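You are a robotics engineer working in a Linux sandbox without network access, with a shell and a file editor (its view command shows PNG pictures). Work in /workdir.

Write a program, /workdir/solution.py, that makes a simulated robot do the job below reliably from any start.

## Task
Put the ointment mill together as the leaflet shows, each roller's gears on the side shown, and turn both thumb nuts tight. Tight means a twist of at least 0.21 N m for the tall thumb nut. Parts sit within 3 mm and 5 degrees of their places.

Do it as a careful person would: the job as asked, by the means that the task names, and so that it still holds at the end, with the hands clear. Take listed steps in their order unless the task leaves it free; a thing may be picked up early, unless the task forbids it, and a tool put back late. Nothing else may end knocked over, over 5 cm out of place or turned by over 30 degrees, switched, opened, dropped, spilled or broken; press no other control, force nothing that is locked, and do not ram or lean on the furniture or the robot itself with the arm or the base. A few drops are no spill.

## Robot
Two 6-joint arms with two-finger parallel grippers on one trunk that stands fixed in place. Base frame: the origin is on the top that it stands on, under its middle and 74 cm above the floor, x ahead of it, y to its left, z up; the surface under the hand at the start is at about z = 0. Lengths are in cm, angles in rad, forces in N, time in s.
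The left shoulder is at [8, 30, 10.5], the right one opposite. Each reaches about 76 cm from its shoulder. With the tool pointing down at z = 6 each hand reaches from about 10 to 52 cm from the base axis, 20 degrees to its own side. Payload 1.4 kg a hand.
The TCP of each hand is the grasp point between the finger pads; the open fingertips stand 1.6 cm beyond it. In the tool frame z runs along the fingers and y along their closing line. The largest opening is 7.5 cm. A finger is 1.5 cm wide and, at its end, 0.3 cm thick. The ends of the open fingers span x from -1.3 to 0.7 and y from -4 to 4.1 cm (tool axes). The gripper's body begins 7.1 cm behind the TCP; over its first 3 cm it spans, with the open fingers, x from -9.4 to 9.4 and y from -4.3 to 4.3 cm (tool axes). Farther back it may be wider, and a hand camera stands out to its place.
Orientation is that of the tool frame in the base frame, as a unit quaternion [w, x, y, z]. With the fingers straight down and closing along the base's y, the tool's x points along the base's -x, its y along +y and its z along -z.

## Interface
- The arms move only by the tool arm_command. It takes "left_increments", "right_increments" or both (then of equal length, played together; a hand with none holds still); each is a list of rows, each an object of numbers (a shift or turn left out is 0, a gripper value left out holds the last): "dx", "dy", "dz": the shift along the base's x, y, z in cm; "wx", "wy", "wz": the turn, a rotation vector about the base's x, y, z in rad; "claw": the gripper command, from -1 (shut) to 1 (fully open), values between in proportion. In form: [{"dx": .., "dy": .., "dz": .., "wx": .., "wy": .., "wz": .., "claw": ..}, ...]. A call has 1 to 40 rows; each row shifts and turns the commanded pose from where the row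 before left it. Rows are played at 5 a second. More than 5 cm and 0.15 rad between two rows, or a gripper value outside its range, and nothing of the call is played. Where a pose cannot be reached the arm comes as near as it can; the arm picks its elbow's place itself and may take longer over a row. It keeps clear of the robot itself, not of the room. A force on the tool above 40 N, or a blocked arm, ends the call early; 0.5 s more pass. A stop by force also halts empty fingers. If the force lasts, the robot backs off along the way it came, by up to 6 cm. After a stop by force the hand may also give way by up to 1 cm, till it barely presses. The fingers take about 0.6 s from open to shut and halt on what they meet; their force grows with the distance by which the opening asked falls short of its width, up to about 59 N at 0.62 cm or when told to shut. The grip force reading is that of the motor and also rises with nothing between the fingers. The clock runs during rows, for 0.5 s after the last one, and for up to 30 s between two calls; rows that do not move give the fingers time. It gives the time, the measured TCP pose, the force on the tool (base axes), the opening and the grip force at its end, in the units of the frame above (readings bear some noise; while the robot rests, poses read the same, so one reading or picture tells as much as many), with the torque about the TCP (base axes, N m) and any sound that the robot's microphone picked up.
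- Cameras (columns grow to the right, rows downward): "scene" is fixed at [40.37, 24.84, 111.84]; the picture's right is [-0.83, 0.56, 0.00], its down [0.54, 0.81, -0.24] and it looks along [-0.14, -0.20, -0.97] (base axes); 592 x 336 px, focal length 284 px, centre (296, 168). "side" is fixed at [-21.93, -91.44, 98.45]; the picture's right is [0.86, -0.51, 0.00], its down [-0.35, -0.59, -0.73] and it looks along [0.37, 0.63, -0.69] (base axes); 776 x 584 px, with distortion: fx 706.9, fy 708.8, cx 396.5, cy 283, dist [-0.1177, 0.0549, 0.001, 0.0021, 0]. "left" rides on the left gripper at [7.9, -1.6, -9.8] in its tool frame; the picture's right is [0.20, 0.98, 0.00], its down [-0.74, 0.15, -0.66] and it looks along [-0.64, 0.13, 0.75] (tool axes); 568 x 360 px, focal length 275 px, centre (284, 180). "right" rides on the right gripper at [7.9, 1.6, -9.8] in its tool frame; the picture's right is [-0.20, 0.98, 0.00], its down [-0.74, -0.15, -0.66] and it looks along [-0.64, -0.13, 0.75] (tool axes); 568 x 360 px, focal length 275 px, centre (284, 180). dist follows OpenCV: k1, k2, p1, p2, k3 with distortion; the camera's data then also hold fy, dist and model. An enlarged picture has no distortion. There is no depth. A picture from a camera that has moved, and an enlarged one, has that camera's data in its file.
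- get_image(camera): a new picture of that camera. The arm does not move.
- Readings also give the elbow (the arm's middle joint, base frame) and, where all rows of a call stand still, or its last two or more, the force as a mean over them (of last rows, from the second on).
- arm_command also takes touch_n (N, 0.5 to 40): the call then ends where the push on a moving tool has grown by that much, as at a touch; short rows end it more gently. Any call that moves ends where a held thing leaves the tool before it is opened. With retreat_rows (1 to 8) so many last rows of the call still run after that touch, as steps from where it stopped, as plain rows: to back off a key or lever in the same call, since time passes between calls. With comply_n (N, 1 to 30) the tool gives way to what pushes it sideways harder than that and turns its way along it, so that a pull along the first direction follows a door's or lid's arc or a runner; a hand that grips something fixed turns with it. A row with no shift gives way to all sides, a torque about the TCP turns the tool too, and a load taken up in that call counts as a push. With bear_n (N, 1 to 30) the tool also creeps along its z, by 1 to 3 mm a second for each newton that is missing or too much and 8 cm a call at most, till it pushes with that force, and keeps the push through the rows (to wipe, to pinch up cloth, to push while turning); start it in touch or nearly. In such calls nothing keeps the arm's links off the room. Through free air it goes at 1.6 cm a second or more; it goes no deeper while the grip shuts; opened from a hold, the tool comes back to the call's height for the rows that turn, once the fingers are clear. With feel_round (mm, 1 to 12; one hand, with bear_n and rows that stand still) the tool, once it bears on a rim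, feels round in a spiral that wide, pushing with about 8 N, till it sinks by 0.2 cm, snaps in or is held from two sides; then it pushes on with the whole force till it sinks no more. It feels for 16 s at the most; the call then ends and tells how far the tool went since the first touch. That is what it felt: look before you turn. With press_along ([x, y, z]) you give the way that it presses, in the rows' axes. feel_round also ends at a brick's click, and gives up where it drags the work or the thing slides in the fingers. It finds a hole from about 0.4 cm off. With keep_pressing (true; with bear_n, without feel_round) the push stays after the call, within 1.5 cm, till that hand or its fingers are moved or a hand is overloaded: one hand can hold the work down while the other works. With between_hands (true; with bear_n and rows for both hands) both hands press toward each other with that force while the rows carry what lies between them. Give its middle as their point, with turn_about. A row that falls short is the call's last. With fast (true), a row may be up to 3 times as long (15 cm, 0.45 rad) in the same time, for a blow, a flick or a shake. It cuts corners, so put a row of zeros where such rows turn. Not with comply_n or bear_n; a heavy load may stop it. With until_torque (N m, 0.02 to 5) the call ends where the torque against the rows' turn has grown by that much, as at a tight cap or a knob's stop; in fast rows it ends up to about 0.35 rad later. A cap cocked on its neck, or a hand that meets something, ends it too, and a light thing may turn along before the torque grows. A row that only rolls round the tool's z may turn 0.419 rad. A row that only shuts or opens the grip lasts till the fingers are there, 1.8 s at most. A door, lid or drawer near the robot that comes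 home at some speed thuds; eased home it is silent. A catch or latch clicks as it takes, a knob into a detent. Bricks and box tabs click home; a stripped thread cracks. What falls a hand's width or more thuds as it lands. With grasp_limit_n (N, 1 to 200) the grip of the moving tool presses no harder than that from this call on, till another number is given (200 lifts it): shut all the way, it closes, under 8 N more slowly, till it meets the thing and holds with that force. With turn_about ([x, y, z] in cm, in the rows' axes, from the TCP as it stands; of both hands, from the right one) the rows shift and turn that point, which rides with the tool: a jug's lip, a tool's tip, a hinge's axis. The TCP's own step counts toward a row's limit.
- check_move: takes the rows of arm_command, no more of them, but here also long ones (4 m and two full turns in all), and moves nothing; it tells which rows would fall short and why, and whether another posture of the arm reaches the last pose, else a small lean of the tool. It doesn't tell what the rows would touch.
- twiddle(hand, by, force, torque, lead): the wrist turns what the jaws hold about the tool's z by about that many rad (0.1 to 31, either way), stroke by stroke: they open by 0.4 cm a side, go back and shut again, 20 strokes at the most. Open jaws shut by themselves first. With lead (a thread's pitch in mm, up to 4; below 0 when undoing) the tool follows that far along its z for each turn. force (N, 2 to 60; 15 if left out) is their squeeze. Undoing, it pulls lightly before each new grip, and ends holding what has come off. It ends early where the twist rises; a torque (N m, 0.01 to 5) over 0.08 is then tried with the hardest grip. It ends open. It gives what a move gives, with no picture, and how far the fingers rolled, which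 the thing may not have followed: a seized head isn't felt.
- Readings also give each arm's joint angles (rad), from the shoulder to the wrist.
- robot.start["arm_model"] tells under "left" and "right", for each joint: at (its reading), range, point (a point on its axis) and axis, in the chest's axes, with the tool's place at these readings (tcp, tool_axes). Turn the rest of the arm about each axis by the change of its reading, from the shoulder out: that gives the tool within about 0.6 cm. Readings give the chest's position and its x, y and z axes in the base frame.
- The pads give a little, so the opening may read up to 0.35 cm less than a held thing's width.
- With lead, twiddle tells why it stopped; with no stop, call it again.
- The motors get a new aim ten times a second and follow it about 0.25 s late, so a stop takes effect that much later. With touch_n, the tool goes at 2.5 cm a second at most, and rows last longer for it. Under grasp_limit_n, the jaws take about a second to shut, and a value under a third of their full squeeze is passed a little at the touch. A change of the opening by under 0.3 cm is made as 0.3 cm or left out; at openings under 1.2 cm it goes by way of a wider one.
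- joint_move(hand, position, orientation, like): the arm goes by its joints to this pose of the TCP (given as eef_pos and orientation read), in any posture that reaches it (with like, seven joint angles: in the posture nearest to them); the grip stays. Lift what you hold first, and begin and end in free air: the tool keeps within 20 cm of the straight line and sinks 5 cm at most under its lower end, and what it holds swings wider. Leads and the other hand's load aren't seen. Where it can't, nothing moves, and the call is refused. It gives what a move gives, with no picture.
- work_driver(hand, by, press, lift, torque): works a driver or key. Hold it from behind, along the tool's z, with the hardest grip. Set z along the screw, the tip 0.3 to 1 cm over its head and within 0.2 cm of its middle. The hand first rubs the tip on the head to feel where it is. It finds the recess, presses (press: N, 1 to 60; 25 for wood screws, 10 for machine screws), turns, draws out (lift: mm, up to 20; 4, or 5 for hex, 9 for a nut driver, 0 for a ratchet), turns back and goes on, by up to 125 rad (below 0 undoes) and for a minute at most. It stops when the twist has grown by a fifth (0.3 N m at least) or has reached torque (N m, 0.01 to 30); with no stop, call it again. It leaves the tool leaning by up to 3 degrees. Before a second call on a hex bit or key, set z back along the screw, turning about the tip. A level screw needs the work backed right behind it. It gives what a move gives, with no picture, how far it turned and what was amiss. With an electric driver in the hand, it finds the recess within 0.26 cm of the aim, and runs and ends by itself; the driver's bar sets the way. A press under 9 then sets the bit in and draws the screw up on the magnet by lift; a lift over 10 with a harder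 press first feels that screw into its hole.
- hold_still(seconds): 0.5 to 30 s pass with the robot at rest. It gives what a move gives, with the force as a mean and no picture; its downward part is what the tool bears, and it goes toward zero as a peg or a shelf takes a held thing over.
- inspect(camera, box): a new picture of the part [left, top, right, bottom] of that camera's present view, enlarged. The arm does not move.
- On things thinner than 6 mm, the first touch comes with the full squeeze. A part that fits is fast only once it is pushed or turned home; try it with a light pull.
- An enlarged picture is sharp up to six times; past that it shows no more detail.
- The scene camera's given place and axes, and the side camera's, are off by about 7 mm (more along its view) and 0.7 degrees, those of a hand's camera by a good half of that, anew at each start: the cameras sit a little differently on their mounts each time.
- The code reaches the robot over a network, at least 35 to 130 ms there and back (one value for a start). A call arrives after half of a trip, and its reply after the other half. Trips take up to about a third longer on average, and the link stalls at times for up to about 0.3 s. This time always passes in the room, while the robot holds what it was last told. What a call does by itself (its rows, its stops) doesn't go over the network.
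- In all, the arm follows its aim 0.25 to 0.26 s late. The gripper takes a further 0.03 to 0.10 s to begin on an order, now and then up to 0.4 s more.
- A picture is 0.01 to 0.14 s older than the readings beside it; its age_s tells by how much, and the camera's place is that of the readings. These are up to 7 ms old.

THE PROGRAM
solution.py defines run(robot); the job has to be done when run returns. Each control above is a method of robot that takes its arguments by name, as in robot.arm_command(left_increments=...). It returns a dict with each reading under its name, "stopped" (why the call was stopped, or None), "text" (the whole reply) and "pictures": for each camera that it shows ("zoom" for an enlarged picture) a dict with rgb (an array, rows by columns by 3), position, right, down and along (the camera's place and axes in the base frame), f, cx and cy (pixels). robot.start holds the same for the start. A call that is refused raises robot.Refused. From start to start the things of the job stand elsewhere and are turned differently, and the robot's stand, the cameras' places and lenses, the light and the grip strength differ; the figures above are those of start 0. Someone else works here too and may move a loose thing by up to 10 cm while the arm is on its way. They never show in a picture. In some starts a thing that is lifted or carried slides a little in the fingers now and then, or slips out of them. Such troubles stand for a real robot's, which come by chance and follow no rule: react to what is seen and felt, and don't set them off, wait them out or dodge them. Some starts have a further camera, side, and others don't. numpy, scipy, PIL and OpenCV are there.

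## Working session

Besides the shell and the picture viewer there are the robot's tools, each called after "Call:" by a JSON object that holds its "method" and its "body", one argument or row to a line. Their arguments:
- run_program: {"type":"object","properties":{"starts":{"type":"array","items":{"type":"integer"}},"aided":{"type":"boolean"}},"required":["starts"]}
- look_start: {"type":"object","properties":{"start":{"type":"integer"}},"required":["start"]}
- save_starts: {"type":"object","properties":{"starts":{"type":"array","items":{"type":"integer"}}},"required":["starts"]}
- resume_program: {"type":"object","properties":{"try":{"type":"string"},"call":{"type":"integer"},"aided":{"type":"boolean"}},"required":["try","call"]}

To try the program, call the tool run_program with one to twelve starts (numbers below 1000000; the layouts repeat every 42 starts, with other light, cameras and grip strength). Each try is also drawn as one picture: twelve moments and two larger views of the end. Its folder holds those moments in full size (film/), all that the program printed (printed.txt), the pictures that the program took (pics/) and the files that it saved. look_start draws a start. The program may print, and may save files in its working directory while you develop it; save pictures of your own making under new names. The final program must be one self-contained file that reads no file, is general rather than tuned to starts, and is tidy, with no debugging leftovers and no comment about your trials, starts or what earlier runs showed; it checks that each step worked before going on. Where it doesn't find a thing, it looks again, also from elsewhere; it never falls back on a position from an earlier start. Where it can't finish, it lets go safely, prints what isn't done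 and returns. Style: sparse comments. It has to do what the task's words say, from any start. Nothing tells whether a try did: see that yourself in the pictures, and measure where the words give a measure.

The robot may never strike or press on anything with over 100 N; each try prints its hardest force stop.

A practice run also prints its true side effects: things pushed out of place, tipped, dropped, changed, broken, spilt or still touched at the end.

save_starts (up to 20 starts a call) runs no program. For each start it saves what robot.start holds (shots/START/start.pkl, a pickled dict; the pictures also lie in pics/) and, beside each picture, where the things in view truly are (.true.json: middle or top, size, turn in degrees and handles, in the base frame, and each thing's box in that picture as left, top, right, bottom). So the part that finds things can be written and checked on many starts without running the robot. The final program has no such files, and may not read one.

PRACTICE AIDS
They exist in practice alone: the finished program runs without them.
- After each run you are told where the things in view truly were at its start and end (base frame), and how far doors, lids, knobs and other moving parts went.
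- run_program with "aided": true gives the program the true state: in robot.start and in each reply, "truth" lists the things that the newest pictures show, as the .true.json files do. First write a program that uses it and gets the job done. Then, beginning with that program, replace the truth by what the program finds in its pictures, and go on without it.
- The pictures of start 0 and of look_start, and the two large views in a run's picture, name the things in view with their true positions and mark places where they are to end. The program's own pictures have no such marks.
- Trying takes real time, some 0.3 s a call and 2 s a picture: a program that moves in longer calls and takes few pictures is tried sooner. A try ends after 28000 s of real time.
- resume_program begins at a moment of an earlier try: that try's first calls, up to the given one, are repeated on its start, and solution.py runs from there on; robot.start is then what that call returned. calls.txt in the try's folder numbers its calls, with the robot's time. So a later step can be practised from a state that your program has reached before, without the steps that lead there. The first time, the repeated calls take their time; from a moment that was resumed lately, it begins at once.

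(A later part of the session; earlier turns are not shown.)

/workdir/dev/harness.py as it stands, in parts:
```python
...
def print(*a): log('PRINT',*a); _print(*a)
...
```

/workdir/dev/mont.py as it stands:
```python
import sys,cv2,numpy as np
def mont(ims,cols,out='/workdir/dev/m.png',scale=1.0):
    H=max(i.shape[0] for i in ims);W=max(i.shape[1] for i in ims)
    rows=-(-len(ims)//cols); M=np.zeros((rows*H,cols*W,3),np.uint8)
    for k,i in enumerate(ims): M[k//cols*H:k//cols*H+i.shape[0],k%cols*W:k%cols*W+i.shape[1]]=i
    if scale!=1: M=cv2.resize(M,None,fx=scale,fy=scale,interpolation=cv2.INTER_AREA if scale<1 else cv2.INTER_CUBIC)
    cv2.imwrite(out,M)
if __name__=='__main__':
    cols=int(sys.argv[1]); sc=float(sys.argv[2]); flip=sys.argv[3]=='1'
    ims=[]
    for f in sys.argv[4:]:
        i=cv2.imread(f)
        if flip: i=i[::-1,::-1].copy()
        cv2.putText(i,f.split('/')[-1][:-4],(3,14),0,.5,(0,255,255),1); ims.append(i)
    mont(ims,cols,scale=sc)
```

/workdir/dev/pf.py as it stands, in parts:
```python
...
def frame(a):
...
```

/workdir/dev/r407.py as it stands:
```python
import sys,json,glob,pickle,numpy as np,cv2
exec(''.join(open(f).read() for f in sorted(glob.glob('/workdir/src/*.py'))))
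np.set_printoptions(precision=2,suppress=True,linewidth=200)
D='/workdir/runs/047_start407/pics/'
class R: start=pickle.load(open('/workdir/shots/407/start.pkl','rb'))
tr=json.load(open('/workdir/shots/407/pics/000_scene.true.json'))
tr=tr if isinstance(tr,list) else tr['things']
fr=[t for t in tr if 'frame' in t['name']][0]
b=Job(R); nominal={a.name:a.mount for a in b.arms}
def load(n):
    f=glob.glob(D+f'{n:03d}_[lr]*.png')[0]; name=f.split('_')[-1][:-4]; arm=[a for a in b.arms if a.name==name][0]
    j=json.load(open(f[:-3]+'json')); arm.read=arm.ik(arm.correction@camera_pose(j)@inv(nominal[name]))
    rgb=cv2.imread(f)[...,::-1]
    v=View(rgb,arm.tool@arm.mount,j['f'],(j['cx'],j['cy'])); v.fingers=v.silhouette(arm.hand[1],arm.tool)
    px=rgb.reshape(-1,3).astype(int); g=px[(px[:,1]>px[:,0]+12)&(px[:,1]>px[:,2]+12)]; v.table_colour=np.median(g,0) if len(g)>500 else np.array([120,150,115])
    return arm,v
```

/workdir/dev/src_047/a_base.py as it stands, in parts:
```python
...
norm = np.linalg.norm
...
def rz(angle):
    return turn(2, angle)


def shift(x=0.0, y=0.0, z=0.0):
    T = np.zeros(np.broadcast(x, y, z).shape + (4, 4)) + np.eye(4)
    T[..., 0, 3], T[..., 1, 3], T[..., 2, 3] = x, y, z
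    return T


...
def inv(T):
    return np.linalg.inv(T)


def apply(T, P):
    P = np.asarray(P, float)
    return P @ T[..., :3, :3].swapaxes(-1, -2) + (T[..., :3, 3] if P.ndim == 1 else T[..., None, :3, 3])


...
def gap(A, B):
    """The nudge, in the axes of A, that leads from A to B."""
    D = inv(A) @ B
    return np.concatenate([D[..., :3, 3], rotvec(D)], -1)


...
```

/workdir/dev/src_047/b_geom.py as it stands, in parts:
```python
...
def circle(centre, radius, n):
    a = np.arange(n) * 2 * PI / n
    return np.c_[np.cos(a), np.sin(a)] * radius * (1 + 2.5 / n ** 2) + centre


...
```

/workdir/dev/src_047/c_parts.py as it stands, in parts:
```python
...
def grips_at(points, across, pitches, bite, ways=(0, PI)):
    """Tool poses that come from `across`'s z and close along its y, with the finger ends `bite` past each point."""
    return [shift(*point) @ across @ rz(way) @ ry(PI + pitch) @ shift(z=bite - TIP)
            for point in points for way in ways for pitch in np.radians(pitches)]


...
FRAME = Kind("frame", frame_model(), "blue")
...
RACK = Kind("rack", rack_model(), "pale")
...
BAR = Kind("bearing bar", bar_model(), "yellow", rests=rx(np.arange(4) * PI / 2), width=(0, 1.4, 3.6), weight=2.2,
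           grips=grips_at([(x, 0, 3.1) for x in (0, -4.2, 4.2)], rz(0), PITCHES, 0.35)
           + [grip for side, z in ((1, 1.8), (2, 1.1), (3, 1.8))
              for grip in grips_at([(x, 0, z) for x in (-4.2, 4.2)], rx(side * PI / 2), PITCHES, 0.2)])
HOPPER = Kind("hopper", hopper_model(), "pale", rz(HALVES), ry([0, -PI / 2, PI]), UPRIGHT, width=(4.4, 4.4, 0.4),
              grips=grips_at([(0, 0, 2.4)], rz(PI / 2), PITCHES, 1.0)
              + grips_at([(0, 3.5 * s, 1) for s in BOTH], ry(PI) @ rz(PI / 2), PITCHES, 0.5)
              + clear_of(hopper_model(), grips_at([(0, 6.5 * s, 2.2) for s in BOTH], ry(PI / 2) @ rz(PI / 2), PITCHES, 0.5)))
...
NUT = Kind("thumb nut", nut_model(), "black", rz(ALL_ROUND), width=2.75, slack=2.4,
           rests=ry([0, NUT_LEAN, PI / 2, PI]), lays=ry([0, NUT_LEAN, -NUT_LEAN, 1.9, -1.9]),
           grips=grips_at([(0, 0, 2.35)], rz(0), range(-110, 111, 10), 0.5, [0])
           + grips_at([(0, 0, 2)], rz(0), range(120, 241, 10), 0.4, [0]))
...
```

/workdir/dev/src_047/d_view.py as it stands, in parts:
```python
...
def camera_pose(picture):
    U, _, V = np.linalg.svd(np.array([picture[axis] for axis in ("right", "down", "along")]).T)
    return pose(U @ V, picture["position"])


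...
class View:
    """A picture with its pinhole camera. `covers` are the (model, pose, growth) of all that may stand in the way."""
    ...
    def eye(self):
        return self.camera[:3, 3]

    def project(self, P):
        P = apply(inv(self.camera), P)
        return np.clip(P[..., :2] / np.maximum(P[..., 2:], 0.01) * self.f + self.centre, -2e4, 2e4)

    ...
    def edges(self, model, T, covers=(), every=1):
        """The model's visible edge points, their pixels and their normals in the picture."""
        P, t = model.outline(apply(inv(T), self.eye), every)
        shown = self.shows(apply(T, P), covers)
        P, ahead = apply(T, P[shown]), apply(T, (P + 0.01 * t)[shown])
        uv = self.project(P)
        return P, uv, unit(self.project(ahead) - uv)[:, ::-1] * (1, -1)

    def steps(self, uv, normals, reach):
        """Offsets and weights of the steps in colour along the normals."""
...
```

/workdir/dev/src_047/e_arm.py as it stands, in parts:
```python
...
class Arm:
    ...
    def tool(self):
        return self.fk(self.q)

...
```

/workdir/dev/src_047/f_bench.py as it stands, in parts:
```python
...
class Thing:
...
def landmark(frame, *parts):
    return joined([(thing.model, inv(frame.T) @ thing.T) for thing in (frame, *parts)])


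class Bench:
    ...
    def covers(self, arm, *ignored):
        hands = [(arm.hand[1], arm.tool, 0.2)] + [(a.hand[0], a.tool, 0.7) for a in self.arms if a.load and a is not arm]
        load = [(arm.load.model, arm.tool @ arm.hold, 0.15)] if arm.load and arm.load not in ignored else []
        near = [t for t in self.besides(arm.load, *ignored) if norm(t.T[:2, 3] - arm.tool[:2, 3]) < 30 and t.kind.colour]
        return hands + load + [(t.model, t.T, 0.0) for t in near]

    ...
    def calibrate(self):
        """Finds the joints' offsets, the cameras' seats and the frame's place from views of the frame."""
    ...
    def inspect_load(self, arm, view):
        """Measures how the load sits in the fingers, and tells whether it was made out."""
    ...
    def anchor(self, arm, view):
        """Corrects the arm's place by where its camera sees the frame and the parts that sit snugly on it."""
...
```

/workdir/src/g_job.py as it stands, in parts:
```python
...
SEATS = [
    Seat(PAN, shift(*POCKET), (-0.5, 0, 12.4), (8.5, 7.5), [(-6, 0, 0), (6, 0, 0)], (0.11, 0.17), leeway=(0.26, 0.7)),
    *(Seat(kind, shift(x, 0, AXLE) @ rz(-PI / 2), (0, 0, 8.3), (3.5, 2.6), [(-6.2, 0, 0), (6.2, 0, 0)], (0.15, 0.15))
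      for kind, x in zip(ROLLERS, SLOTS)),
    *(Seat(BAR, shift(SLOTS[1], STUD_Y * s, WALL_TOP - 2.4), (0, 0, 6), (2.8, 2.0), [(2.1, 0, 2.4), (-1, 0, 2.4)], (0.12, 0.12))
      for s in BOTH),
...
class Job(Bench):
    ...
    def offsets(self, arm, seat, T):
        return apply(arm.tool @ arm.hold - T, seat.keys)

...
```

View /workdir/dev/m.png

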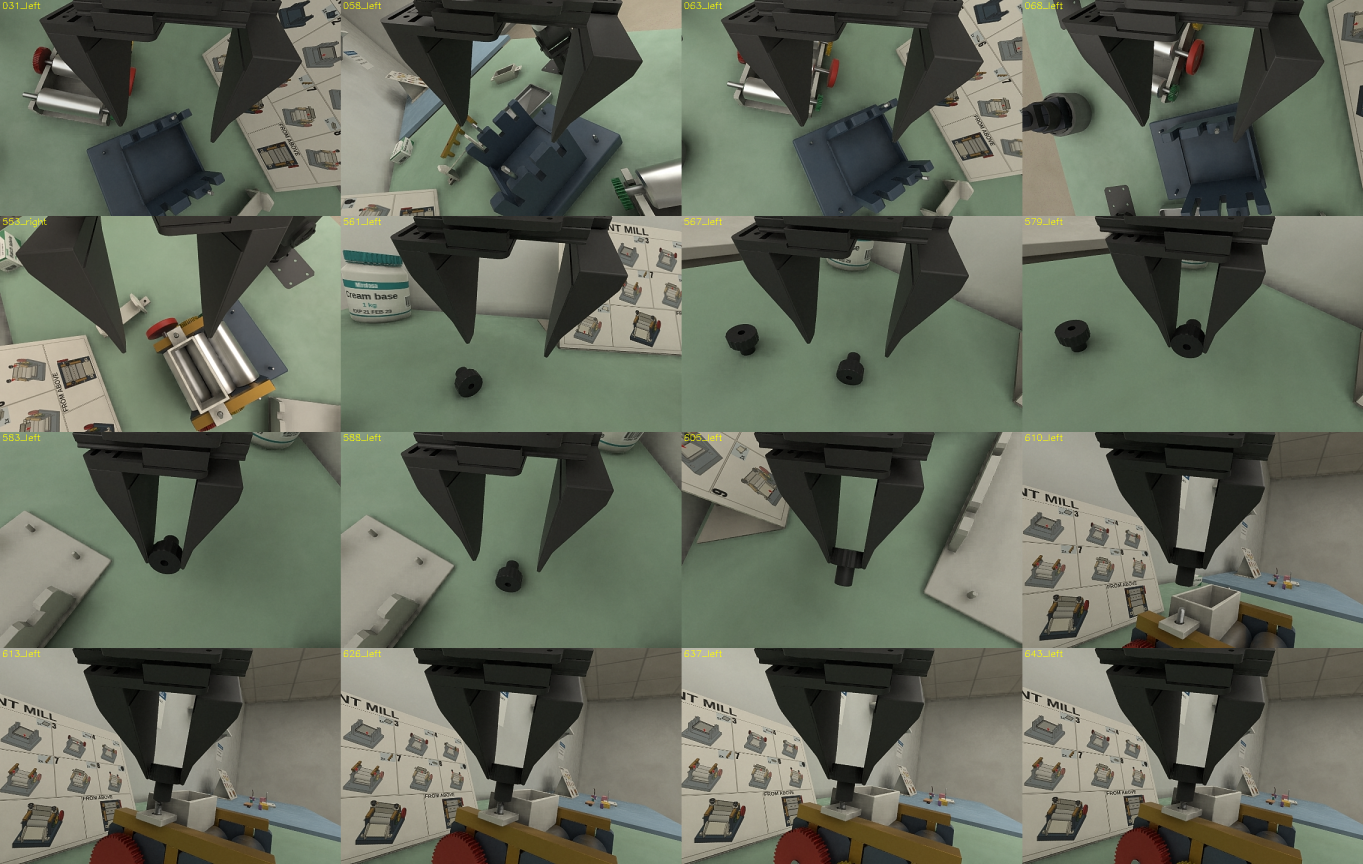

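```bash
cd /workdir && cat > dev/r407b.py <<'EOF'
exec(open('/workdir/dev/r407.py').read())
b.frame=Thing(FRAME,shift(30.4,-15.0)); b.things=[b.frame]
b.things+=[Thing(RACK,shift(26.8,10.7)@rz(np.radians(-34)))]
seq={'left':[31,37,42,47,53,58,63,68],'right':[77,83,88,94,99,103]}
def look(arm): return load(seq[arm.name].pop(0))[1]
b.look=look; b.stand=lambda *a:None; b.travel=lambda *a:None
b.calibrate()
for a in b.arms: print(a.name,np.round(a.offset*1e3),gap(nominal[a.name],a.mount)*[1,1,1,1e3,1e3,1e3])
print(seq,b.frame.T)
pickle.dump((b.frame.T,[(a.offset,a.mount) for a in b.arms]),open('/workdir/dev/cal407.pkl','wb'))
EOF
cat > dev/r407c.py <<'EOF'
exec(open('/workdir/dev/r407.py').read())
from mont import mont
F,cal=pickle.load(open('/workdir/dev/cal407.pkl','rb'))
for a,(o,m) in zip(b.arms,cal): a.offset,a.mount=o,m
b.frame=Thing(FRAME,F); b.things=[b.frame]
for s in SEATS[:7]:
    t=Thing(s.kind,F@s.T); t.fitted=True; b.things.append(t)
nut=Thing(NUT,np.eye(4)); b.things.append(nut)
def dots(im,view,model,T,covers,k,good):
    P,uv,n=view.edges(model,T,covers)
    if len(P)<1: return
    o,w=view.steps(uv,n,3); ok=((abs(o)<1.2)&(w>.3)).any(1)
    for q,g in zip(uv,ok): cv2.circle(im,tuple(int(v) for v in (q*k-.5)*16),12,good if g else (0,0,255),-1,cv2.LINE_AA,4)
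pitch=float(sys.argv[1]); ims=[]
ns=list(map(int,sys.argv[2:]))
arm,_=load(ns[0]); arm.load=nut; arm.opening=2.6; arm.hold=inv(grips_at([(0,0,2.35)],rz(0),[pitch],0.5,[0])[0])
old=View.best_fit
def bf(s,model,*a,**k):
    r=old(s,model,*a,**k); print('   ','nut' if model is NUT.model else 'frame',round(r.share,2),r.count,end=''); return r
View.best_fit=bf
for n in ns:
    arm,v=load(n)
    if n!=605: b.anchor(arm,v)
    ok=b.inspect_load(arm,v); T=inv(F@SEATS[7].T)@arm.tool@arm.hold
    print('\n',n,ok,'nut',T[:3,3],T[:3,2],'corr',(arm.tool-inv(arm.correction)@arm.tool)[:3,3],'hold',arm.hold[:3,3],arm.hold[:3,2])
    im=((cv2.resize(v.rgb[...,::-1],None,fx=2.5,fy=2.5,interpolation=cv2.INTER_CUBIC)/255)**.6*255).astype(np.uint8)
    parts=[b.frame]+[t for t in b.things if t.fitted and t.kind in (BAR,HOPPER)]
    dots(im,v,landmark(*parts),F,b.covers(arm,*parts),2.5,(0,255,0)); dots(im,v,NUT.model,arm.tool@arm.hold,b.covers(arm,nut),2.5,(255,255,0))
    ims.append(im[::-1,::-1][400:900,500:1000].copy())
mont(ims[:6],3)
EOF
cd dev; export OMP_NUM_THREADS=1; python r407b.py && python r407c.py -50 605 610 613 626 637 643 647 650 653 656 671 686
```

```text
left [-10.  10.   6.  36.  26.  23.] [-0.38  0.42 -0.24 -4.26 -0.23  2.82]
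right [  5. -14.  24.  44. -26.  25.] [-0.22 -0.25  0.82 -3.05 -3.26 -1.16]
{'left': [63, 68], 'right': []} [[  1.     0.     0.    29.18]
 [ -0.     1.     0.   -15.26]
 [  0.     0.     1.     0.  ]
 [  0.     0.     0.     1.  ]]
    nut 0.9 59
 605 True nut [11.07 25.55 -8.49] [-0.28 -0.9   0.33] corr [0. 0. 0.] hold [1.77 0.   2.37] [-0.79 -0.   -0.61]
    frame 0.83 404    nut 0.91 59
 610 True nut [0.06 0.04 2.52] [-0.01 -0.02  1.  ] corr [-0.19 -0.14 -0.11] hold [1.78 0.01 2.36] [-0.8 -0.  -0.6]
    frame 0.83 410    nut 0.88 58
 613 True nut [-0.21 -0.06  0.63] [-0.03  0.03  1.  ] corr [-0.14 -0.06 -0.04] hold [1.76 0.01 2.38] [-0.79 -0.   -0.61]
    frame 0.82 415    nut 0.88 58
 626 True nut [-0.15  0.01  0.56] [-0.02  0.02  1.  ] corr [-0.12 -0.02 -0.07] hold [1.78 0.01 2.37] [-0.8 -0.  -0.6]
    frame 0.83 412    nut 0.91 56
 637 True nut [-0.05 -0.03  0.18] [-0.02  0.02  1.  ] corr [-0.13 -0.04 -0.05] hold [ 1.73 -0.01  2.37] [-0.79 -0.   -0.61]
    frame 0.83 412    nut 0.91 56
 643 True nut [-0.05 -0.04  0.19] [-0.01  0.03  1.  ] corr [-0.02  0.04 -0.06] hold [ 1.71 -0.01  2.39] [-0.79  0.   -0.61]
    frame 0.83 404    nut 0.9 56
 647 True nut [-0.   -0.07  0.11] [-0.    0.01  1.  ] corr [-0.06  0.04  0.04] hold [ 1.73 -0.01  2.38] [-0.8  0.  -0.6]
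    frame 0.84 411    nut 0.9 56
 650 True nut [ 0.01 -0.1   0.11] [-0.02  0.01  1.  ] corr [0.03 0.09 0.03] hold [ 1.72 -0.01  2.39] [-0.79  0.   -0.61]
    frame 0.82 409    nut 0.91 56
 653 True nut [ 0.02 -0.11  0.13] [-0.02  0.01  1.  ] corr [0.02 0.09 0.05] hold [ 1.7  -0.01  2.4 ] [-0.79  0.   -0.61]
    frame 0.82 413    nut 0.91 56
 656 True nut [ 0.03 -0.12  0.13] [-0.03  0.01  1.  ] corr [-0.01  0.05 -0.05] hold [ 1.7  -0.    2.41] [-0.79  0.   -0.61]
    frame 0.82 414    nut 0.89 56
 671 True nut [-0.02 -0.04  0.16] [-0.03 -0.01  1.  ] corr [-0.04  0.04 -0.08] hold [ 1.71 -0.    2.4 ] [-0.8  0.  -0.6]
    frame 0.83 414    nut 0.91 56
 686 True nut [-0.01 -0.05  0.18] [-0.03 -0.    1.  ] corr [-0.11 -0.02 -0.1 ] hold [1.71 0.   2.41] [-0.8   0.   -0.61]
```

View /workdir/dev/m.png

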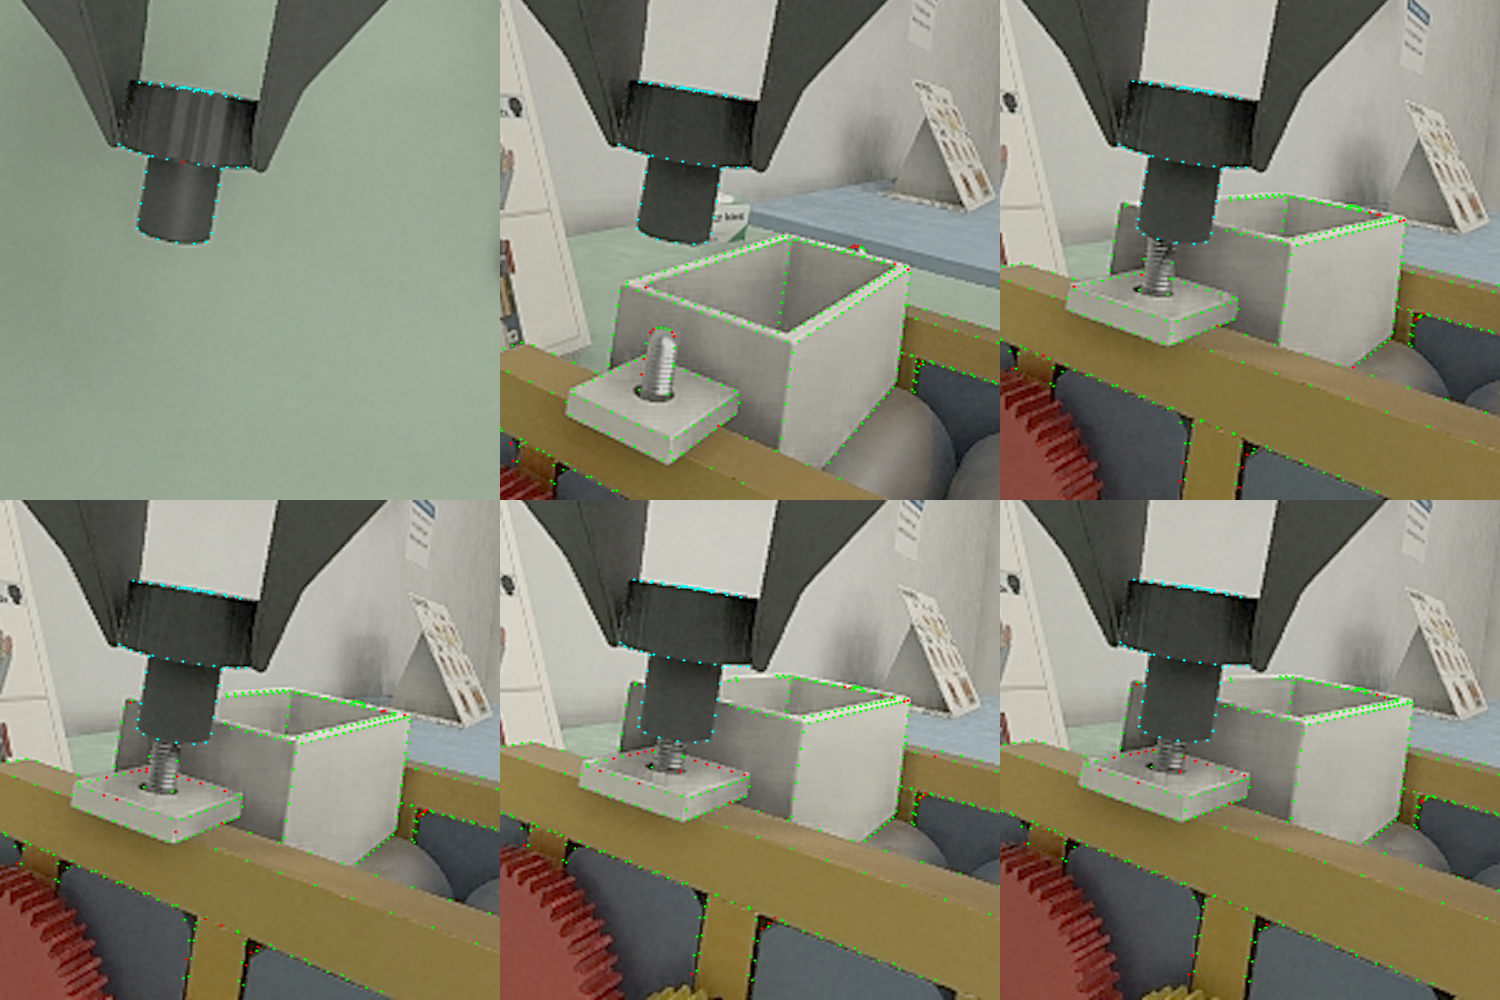

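```bash
cd /workdir && sed -n 453,512p runs/047_start407/calls.txt | awk '{printf "%s %s %s; ",$1,$2,$4}'; cd runs/047_start407/pics; python /workdir/dev/mont.py 5 0.5 1 349_right.png 358_right.png 366_right.png 372_right.png 378_right.png 385_right.png 389_right.png 400_right.png 407_right.png 413_right.png 432_right.png 443_right.png 467_right.png 473_right.png 480_right.png 485_right.png 503_right.png 510_right.png 515_right.png 519_right.png 522_right.png 525_right.png 528_right.png 531_right.png 535_right.png 538_right.png 541_right.png 544_right.png 548_right.png 553_right.png
```

```text
453 833.8 inspect; 454 838.6 arm_command; 455 843.8 arm_command; 456 844.6 joint_move; 457 846.0 arm_command; 458 847.2 hold_still; 459 847.4 get_image; 460 853.6 arm_command; 461 854.7 hold_still; 462 854.8 get_image; 463 857.6 arm_command; 464 858.7 hold_still; 465 858.9 get_image; 466 860.9 arm_command; 467 862.3 arm_command; 468 864.7 arm_command; 469 865.9 hold_still; 470 866.0 get_image; 471 872.3 arm_command; 472 873.2 joint_move; 473 874.3 hold_still; 474 874.4 get_image; 475 877.7 arm_command; 476 878.9 hold_still; 477 879.0 get_image; 478 881.6 arm_command; 479 882.7 hold_still; 480 882.8 get_image; 481 885.0 arm_command; 482 886.1 hold_still; 483 886.2 get_image; 484 895.2 arm_command; 485 896.3 hold_still; 486 896.4 get_image; 487 905.4 arm_command; 488 906.5 hold_still; 489 906.6 get_image; 490 915.7 arm_command; 491 916.9 hold_still; 492 917.0 get_image; 493 926.2 arm_command; 494 927.4 hold_still; 495 927.5 get_image; 496 936.8 arm_command; 497 937.9 hold_still; 498 938.1 get_image; 499 940.7 arm_command; 500 943.3 arm_command; 501 944.5 hold_still; 502 944.6 get_image; 503 951.9 arm_command; 504 952.7 joint_move; 505 953.8 hold_still; 506 953.9 get_image; 507 960.0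 arm_command; 508 967.4 arm_command; 509 968.3 joint_move; 510 976.5 arm_command; 511 977.4 joint_move; 512 978.4 arm_command; 
```

View /workdir/dev/m.png

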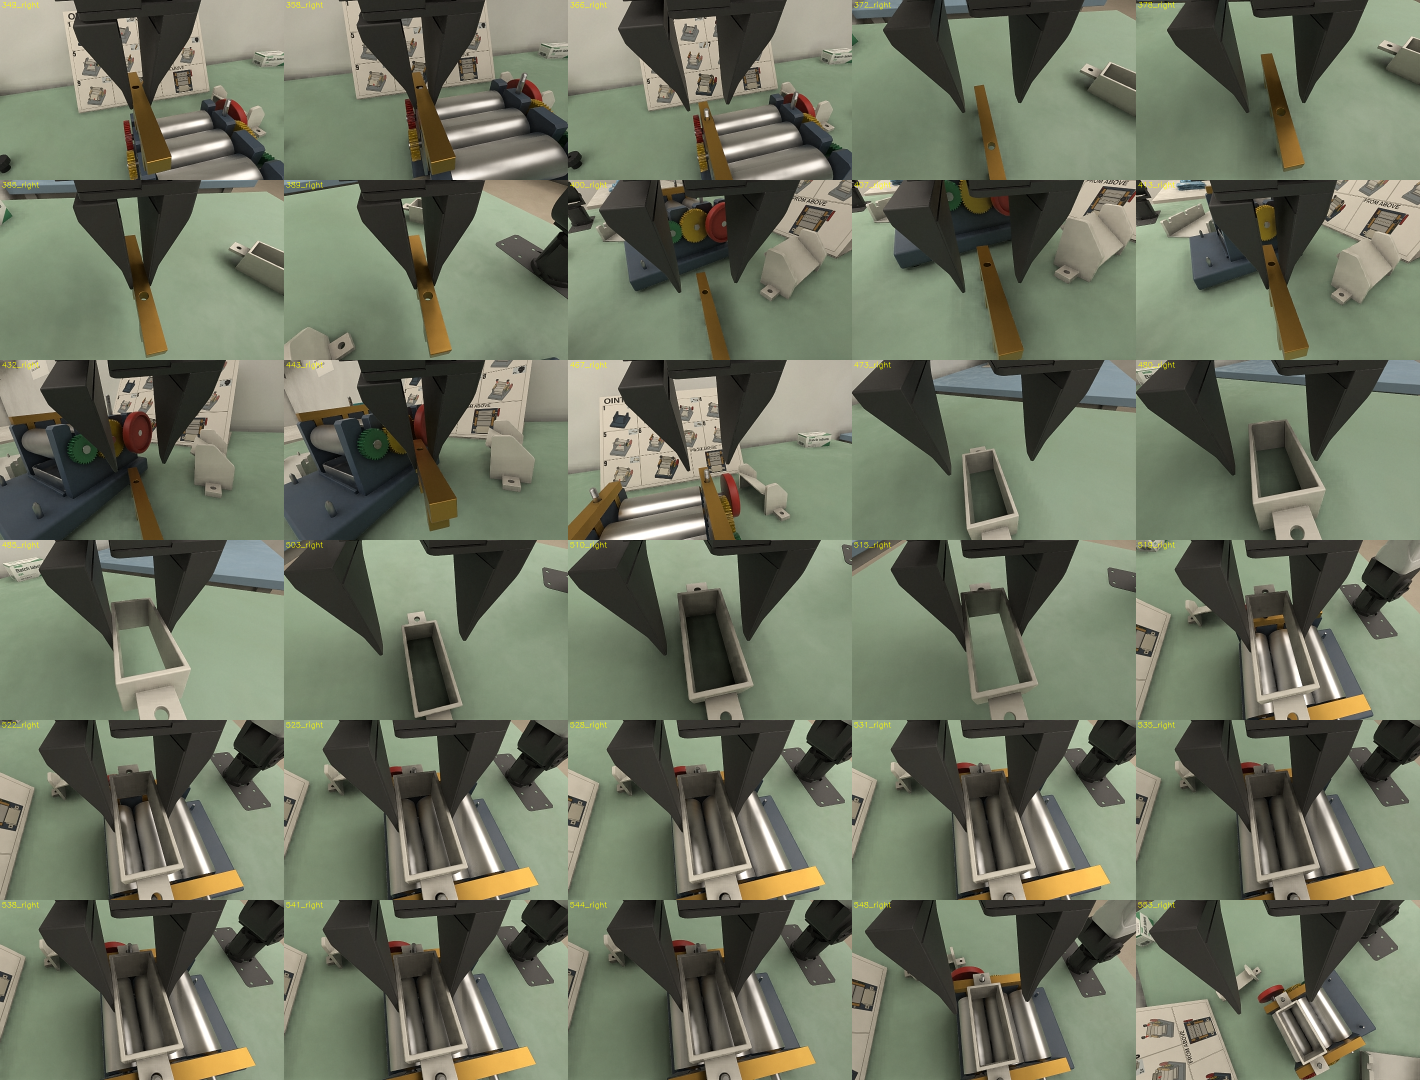

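```bash
cd /workdir/dev && cat > r407d.py <<'EOF'
exec(open('/workdir/dev/r407.py').read())
F,cal=pickle.load(open('/workdir/dev/cal407.pkl','rb'))
for a,(o,m) in zip(b.arms,cal): a.offset,a.mount=o,m
b.frame=Thing(FRAME,F); b.things=[b.frame]
for s in SEATS[:6]:
    t=Thing(s.kind,F@s.T); t.fitted=True; b.things.append(t)
hop=Thing(HOPPER,np.eye(4)); b.things.append(hop)
old=View.best_fit
def bf(s,model,*a,**k):
    r=old(s,model,*a,**k); print('   ','load' if model in (NUT.model,HOPPER.model) else 'frame',round(r.share,2),r.count,end=''); return r
View.best_fit=bf
rng=np.random.default_rng(int(sys.argv[1]))
arm,_=load(519); arm.load=hop; arm.opening=4.2
seat=SEATS[6]
best=min(((norm(gap(shift(*seat.approach)@T@g,arm.tool)*[1,1,1,20,20,20]),T,g) for T in F@seat.T@HOPPER.turns for g in HOPPER.grips),key=lambda e:e[0]); print(best[0]); _,T,g=best; arm.hold=inv(g)
for n in (515,519,522,525,528,531,535,538,541,544):
    arm,v=load(n)
    if n!=515: b.anchor(arm,v)
    ok=b.inspect_load(arm,v)
    print('\n',n,ok,b.offsets(arm,seat,T).ravel(),'corr',(arm.tool-inv(arm.correction)@arm.tool)[:3,3],'hold',arm.hold[:3,3])
letgo=arm.tool@arm.hold; arm.load=None; hop.fitted=True
nut=Thing(NUT,np.eye(4)); b.things.append(nut)
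for X in (letgo,shift(z=.5)@T,shift(z=.9)@T):
    hop.T=X; landmark.cache_clear()
    b.arms[0].correction=np.eye(4); arm,_=load(605); arm.load=nut; arm.opening=2.6; arm.hold=inv(grips_at([(0,0,2.35)],rz(0),[-50],0.5,[0])[0])
    for n in (605,610,613,626,637,647):
        arm,v=load(n)
        if n!=605: b.anchor(arm,v)
        b.inspect_load(arm,v); print(' ->',n,(inv(F@SEATS[7].T)@arm.tool@arm.hold)[:3,3])
EOF
OMP_NUM_THREADS=1 python r407d.py 0
```

```text
0.904418000640382
    load 0.87 240
 515 True [  2.42 -43.72  -6.12  -8.05 -38.    -6.04] corr [0. 0. 0.] hold [-0.31 -0.04  2.94]
    frame 0.85 167    load 0.88 245
 519 True [-0.11 -0.18  3.24 -0.09 -0.16  3.86] corr [0.18 0.08 0.03] hold [-0.46 -0.04  3.44]
    frame 0.87 168    load 0.88 245
 522 True [-0.14 -0.07  2.14 -0.12 -0.07  2.24] corr [0.14 0.13 0.01] hold [-0.45 -0.04  3.44]
    frame 0.86 128    load 0.88 239
 525 True [ 0.13 -0.05  0.62  0.13 -0.05  0.73] corr [ 0.3  -0.   -0.03] hold [-0.46 -0.04  3.43]
    frame 0.87 153    load 0.87 241
 528 True [ 0.08 -0.04  0.63  0.1  -0.03  0.72] corr [0.24 0.07 0.02] hold [-0.46 -0.04  3.44]
    frame 0.88 135    load 0.87 238
 531 True [ 0.02  0.01  0.14 -0.01  0.01  0.2 ] corr [ 0.25  0.16 -0.04] hold [-0.46 -0.04  3.44]
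    frame 0.75 242    load 0.85 239
 535 True [ 0.15 -0.06  0.38  0.15 -0.06  0.28] corr [0.33 0.06 0.15] hold [-0.47 -0.04  3.44]
    frame 0.82 214    load 0.87 244
 538 True [-0.12 -0.03  0.38 -0.03 -0.03  0.47] corr [0.18 0.13 0.21] hold [-0.47 -0.04  3.44]
    frame 0.71 212    load 0.85 243
 541 True [-0.14  0.02  0.67 -0.08  0.02  0.67] corr [0.11 0.06 0.31] hold [-0.48 -0.04  3.44]
    frame 0.78 199    load 0.88 245
 544 True [-0.07  0.08  1.01 -0.08  0.08  1.06] corr [0.14 0.13 0.49] hold [-0.48 -0.04  3.43]
    load 0.9 59 -> 605 [11.07 25.55 -8.49]
    frame 0.66 385    frame 0.67 378    frame 0.67 374    frame 0.55 384    frame 0.55 396    frame 0.63 370    frame 0.59 343    frame 0.67 376    frame 0.66 385    frame 0.58 355    load 0.91 59 -> 610 [0.01 0.13 2.61]
    frame 0.67 401    frame 0.67 404    frame 0.5 430    frame 0.67 395    frame 0.66 420    frame 0.67 405    frame 0.48 399    frame 0.37 369    frame 0.51 412    frame 0.61 391    load 0.88 58 -> 613 [-0.23  0.01  0.67]
    frame 0.66 400    frame 0.66 408    frame 0.67 402    frame 0.51 425    frame 0.51 430    frame 0.56 402    frame 0.67 393    frame 0.67 408    frame 0.53 404    frame 0.52 408    load 0.89 58 -> 626 [-0.16  0.04  0.59]
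    frame 0.67 398    frame 0.67 407    frame 0.67 408    frame 0.66 420    frame 0.49 433    frame 0.51 414    frame 0.67 406    frame 0.67 398    frame 0.44 408    frame 0.36 369    load 0.91 48 -> 637 [-0.06  0.01  0.19]
    frame 0.67 399    frame 0.48 429    frame 0.66 408    frame 0.67 408    frame 0.49 428    frame 0.65 419    frame 0.36 398    frame 0.66 415    frame 0.66 409    frame 0.45 410    load 0.86 29 -> 647 [-0.   -0.05  0.13]
    load 0.9 59 -> 605 [11.07 25.55 -8.49]
    frame 0.67 389    frame 0.74 381    frame 0.74 376    frame 0.67 390    frame 0.73 384    frame 0.57 406    frame 0.54 401    frame 0.72 389    frame 0.58 385    frame 0.55 359    load 0.91 59 -> 610 [0.06 0.06 3.02]
    frame 0.65 401    frame 0.69 418    frame 0.69 418    frame 0.69 417    frame 0.48 434    frame 0.58 424    frame 0.65 409    frame 0.61 417    frame 0.49 382    frame 0.47 369    load 0.88 58 -> 613 [-0.2  -0.1   1.11]
    frame 0.64 408    frame 0.71 420    frame 0.63 410    frame 0.73 416    frame 0.54 420    frame 0.59 428    frame 0.71 425    frame 0.72 417    frame 0.54 402    frame 0.45 383    load 0.88 58 -> 626 [-0.15  0.04  0.59]
    frame 0.71 394    load 0.91 56 -> 637 [-0.05  0.01  0.2 ]
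    frame 0.73 390    load 0.9 56 -> 647 [ 0.05 -0.14  0.13]
    load 0.9 59 -> 605 [11.07 25.55 -8.49]
    frame 0.73 348    load 0.91 59 -> 610 [0.07 0.03 3.41]
    frame 0.6 397    frame 0.58 402    frame 0.6 397    frame 0.6 406    frame 0.53 403    frame 0.55 416    frame 0.48 427    frame 0.59 393    frame 0.49 398    frame 0.45 383    load 0.88 58 -> 613 [-0.2  -0.11  1.5 ]
    frame 0.6 405    frame 0.6 408    frame 0.57 406    frame 0.6 404    frame 0.54 421    frame 0.54 429    frame 0.54 399    frame 0.5 438    frame 0.5 396    frame 0.33 357    load 0.89 58 -> 626 [-0.11 -0.08  1.43]
    frame 0.59 401    frame 0.58 407    frame 0.59 401    frame 0.52 435    frame 0.58 402    frame 0.53 428    frame 0.68 429    frame 0.51 389    frame 0.5 396    frame 0.39 417    load 0.91 50 -> 637 [-0.05  0.03  0.2 ]
    frame 0.7 394    load 0.87 31 -> 647 [ 0.01 -0.06  0.13]
```

```bash
cd /workdir/runs/047_start407/pics && python - <<'EOF'
import cv2,numpy as np,json
ims=[]
for n in (528,531,535,538,541,544):
    im=cv2.imread(f'{n}_right.png')[::-1,::-1][60:360,170:520]
    im=cv2.resize(im,None,fx=1.4,fy=1.4,interpolation=cv2.INTER_CUBIC); cv2.putText(im,str(n),(3,14),0,.5,(0,255,255)); ims.append(im)
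    print(json.load(open(f'{n}_right.json')))
cv2.imwrite('/workdir/dev/m2.png',np.vstack([np.hstack(ims[:3]),np.hstack(ims[3:])]))
EOF
cd /workdir/runs; fs=""; for s in 409 410 414; do l=$(ls 047_start$s/pics | grep png | sort -n | awk -v s=$s '{a[NR]=$0} END{for(i=20;i<=NR;i++) if(a[i]~/zoom/ && a[i-1]!~/zoom/){ print "047_start" s "/pics/" a[i-2]; print "047_start" s "/pics/" a[i-1]; j=i; while(a[j]~/zoom/) j++; print "047_start" s "/pics/" a[j]; print "047_start" s "/pics/" a[j+2]}}'); fs="$fs $l"; done; echo $fs; python /workdir/dev/mont.py 4 0.6 1 $fs
```

```text
{'position': [36.28, -9.57, 26.89], 'right': [0.9746, -0.2237, 0.0148], 'down': [-0.2051, -0.8632, 0.4613], 'along': [-0.0905, -0.4526, -0.8871], 'f': 275.0, 'cx': 284.0, 'cy': 180.0, 'age_s': 0.03}
{'position': [36.58, -9.68, 26.4], 'right': [0.9733, -0.2295, -0.0119], 'down': [-0.198, -0.8636, 0.4637], 'along': [-0.1166, -0.4489, -0.8859], 'f': 275.0, 'cx': 284.0, 'cy': 180.0, 'age_s': 0.033}
{'position': [36.63, -9.83, 26.44], 'right': [0.9744, -0.2241, -0.0165], 'down': [-0.1926, -0.8707, 0.4526], 'along': [-0.1158, -0.4379, -0.8916], 'f': 275.0, 'cx': 284.0, 'cy': 180.0, 'age_s': 0.024}
{'position': [36.54, -9.93, 26.51], 'right': [0.9767, -0.2136, -0.0211], 'down': [-0.182, -0.8763, 0.4459], 'along': [-0.1137, -0.4317, -0.8948], 'f': 275.0, 'cx': 284.0, 'cy': 180.0, 'age_s': 0.035}
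{'position': [36.69, -10.12, 26.75], 'right': [0.9761, -0.2146, -0.0353], 'down': [-0.1794, -0.8861, 0.4272], 'along': [-0.1229, -0.4107, -0.9034], 'f': 275.0, 'cx': 284.0, 'cy': 180.0, 'age_s': 0.048}
{'position': [36.81, -10.45, 27.03], 'right': [0.9757, -0.2137, -0.0485], 'down': [-0.1762, -0.8967, 0.4062], 'along': [-0.1303, -0.3877, -0.9125], 'f': 275.0, 'cx': 284.0, 'cy': 180.0, 'age_s': 0.033}
047_start409/pics/096_right.png 047_start409/pics/100_right.png 047_start409/pics/127_right.png 047_start409/pics/134_right.png 047_start409/pics/1052_left.png 047_start409/pics/1055_left.png 047_start409/pics/1079_left.png 047_start409/pics/1085_left.png 047_start410/pics/316_right.png 047_start410/pics/319_right.png 047_start410/pics/341_right.png 047_start410/pics/347_right.png 047_start414/pics/457_left.png 047_start414/pics/460_left.png 047_start414/pics/485_right.png 047_start414/pics/494_right.png
```

View /workdir/dev/m2.png

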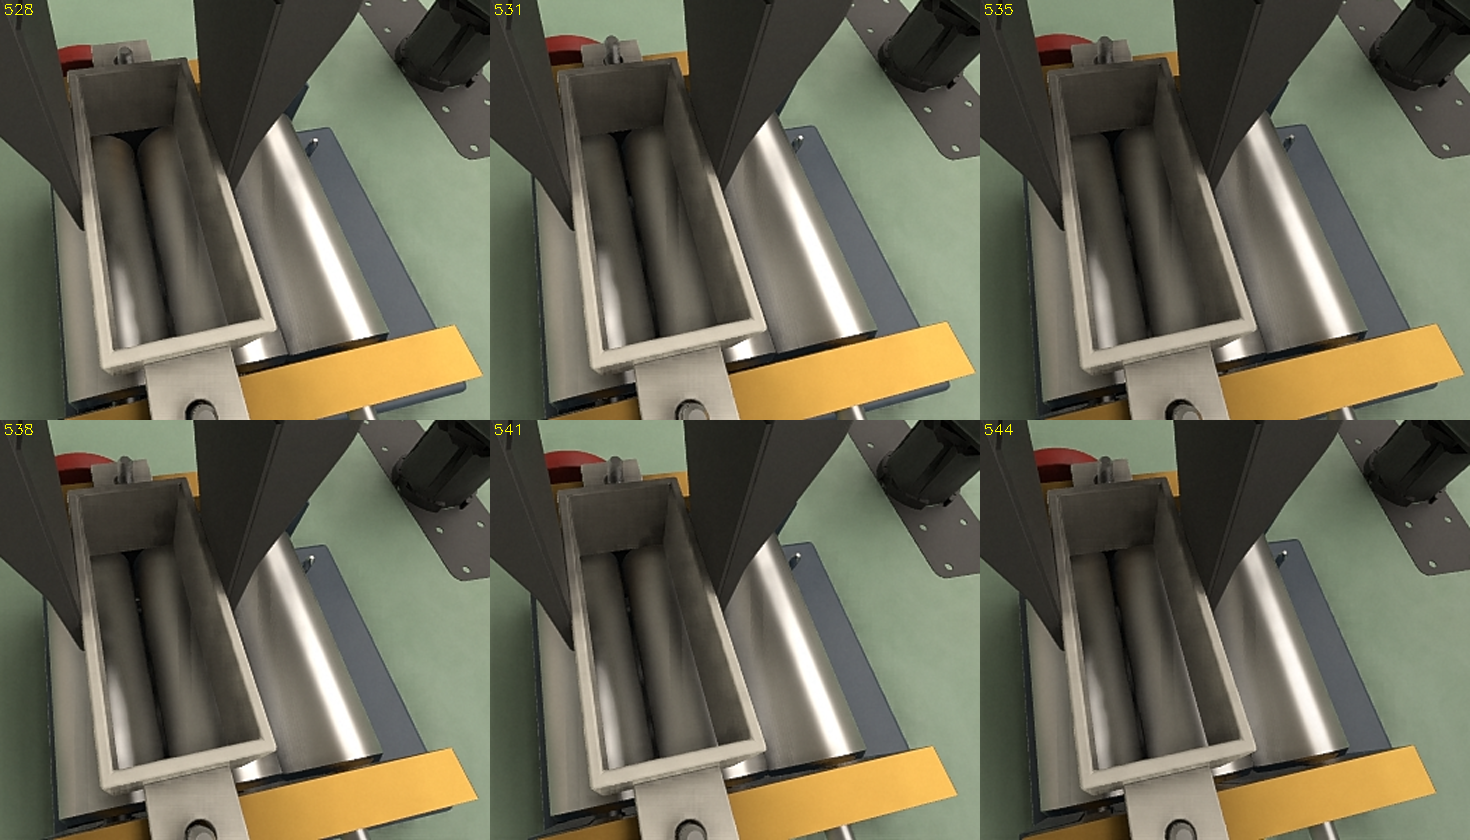

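View /workdir/dev/m.png

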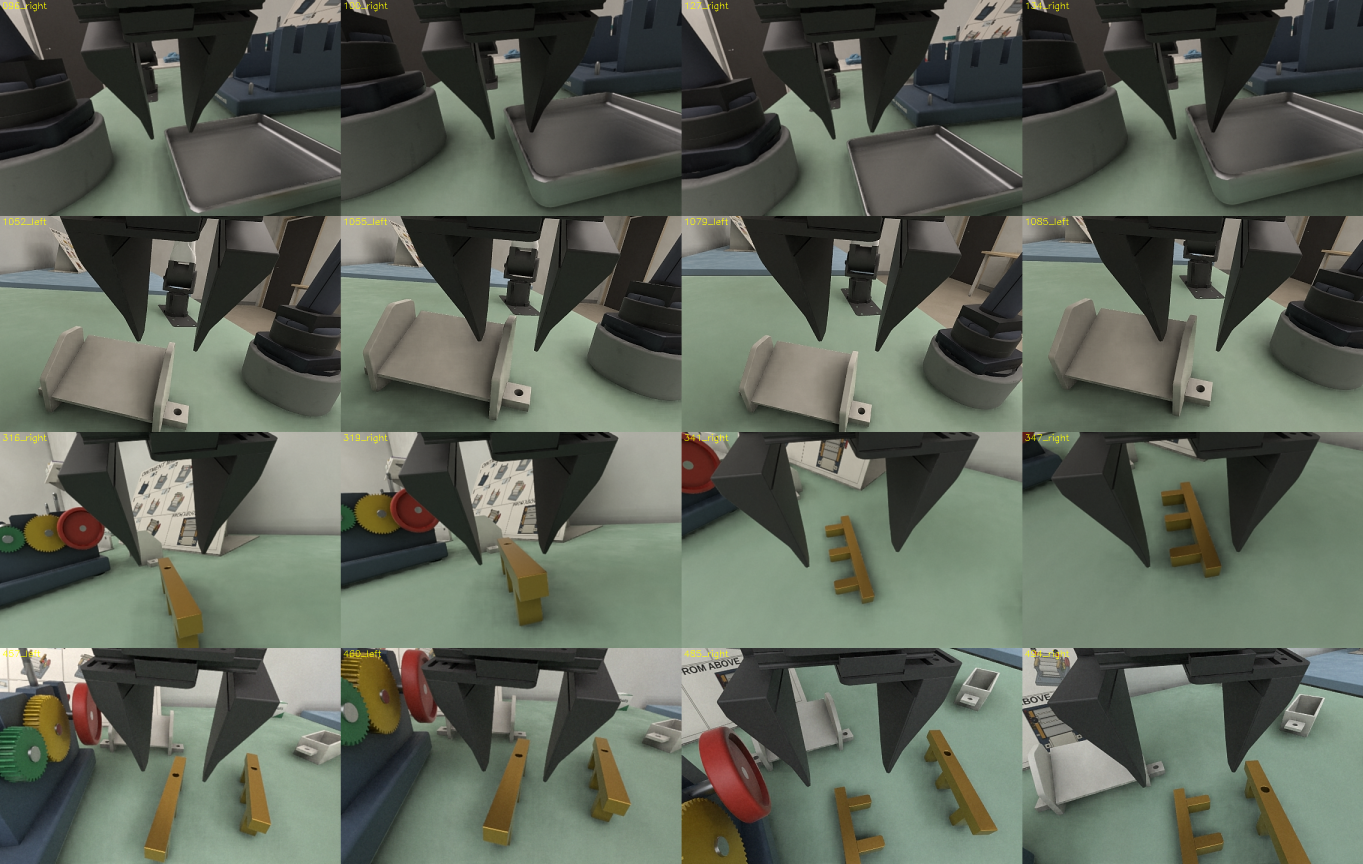

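```bash
cd /workdir/dev && cat > r407e.py <<'EOF'
exec(open('/workdir/dev/r407.py').read())
from mont import mont
ims=[]
for f in sorted(glob.glob(D+'*.png'),key=lambda f:int(f.split('/')[-1].split('_')[0])):
    n=int(f.split('/')[-1].split('_')[0])
    if n>570 or 'side' in f: continue
    j=json.load(open(f[:-3]+'json')); rgb=cv2.imread(f); v=View(rgb,camera_pose(j),j['f'],(j['cx'],j['cy']))
    p=np.array([43,17.7,1.5]); uv=v.project(p); d=apply(inv(v.camera),p)[2]
    if d>0 and (uv>5).all() and (uv<v.size-5).all():
        r=7*v.f/d; k=75/r
        im=cv2.warpAffine(rgb,np.array([[k,0,75-k*uv[0]],[0,k,75-k*uv[1]]]),(150,150),flags=cv2.INTER_CUBIC)
        if 'zoom' not in f and 'scene' not in f: im=im[::-1,::-1].copy()
        cv2.putText(im,f.split('/')[-1][:-4],(3,14),0,.45,(0,255,255)); ims.append(im)
print(len(ims)); mont(ims,9)
EOF
python r407e.py
```

```text
58
```

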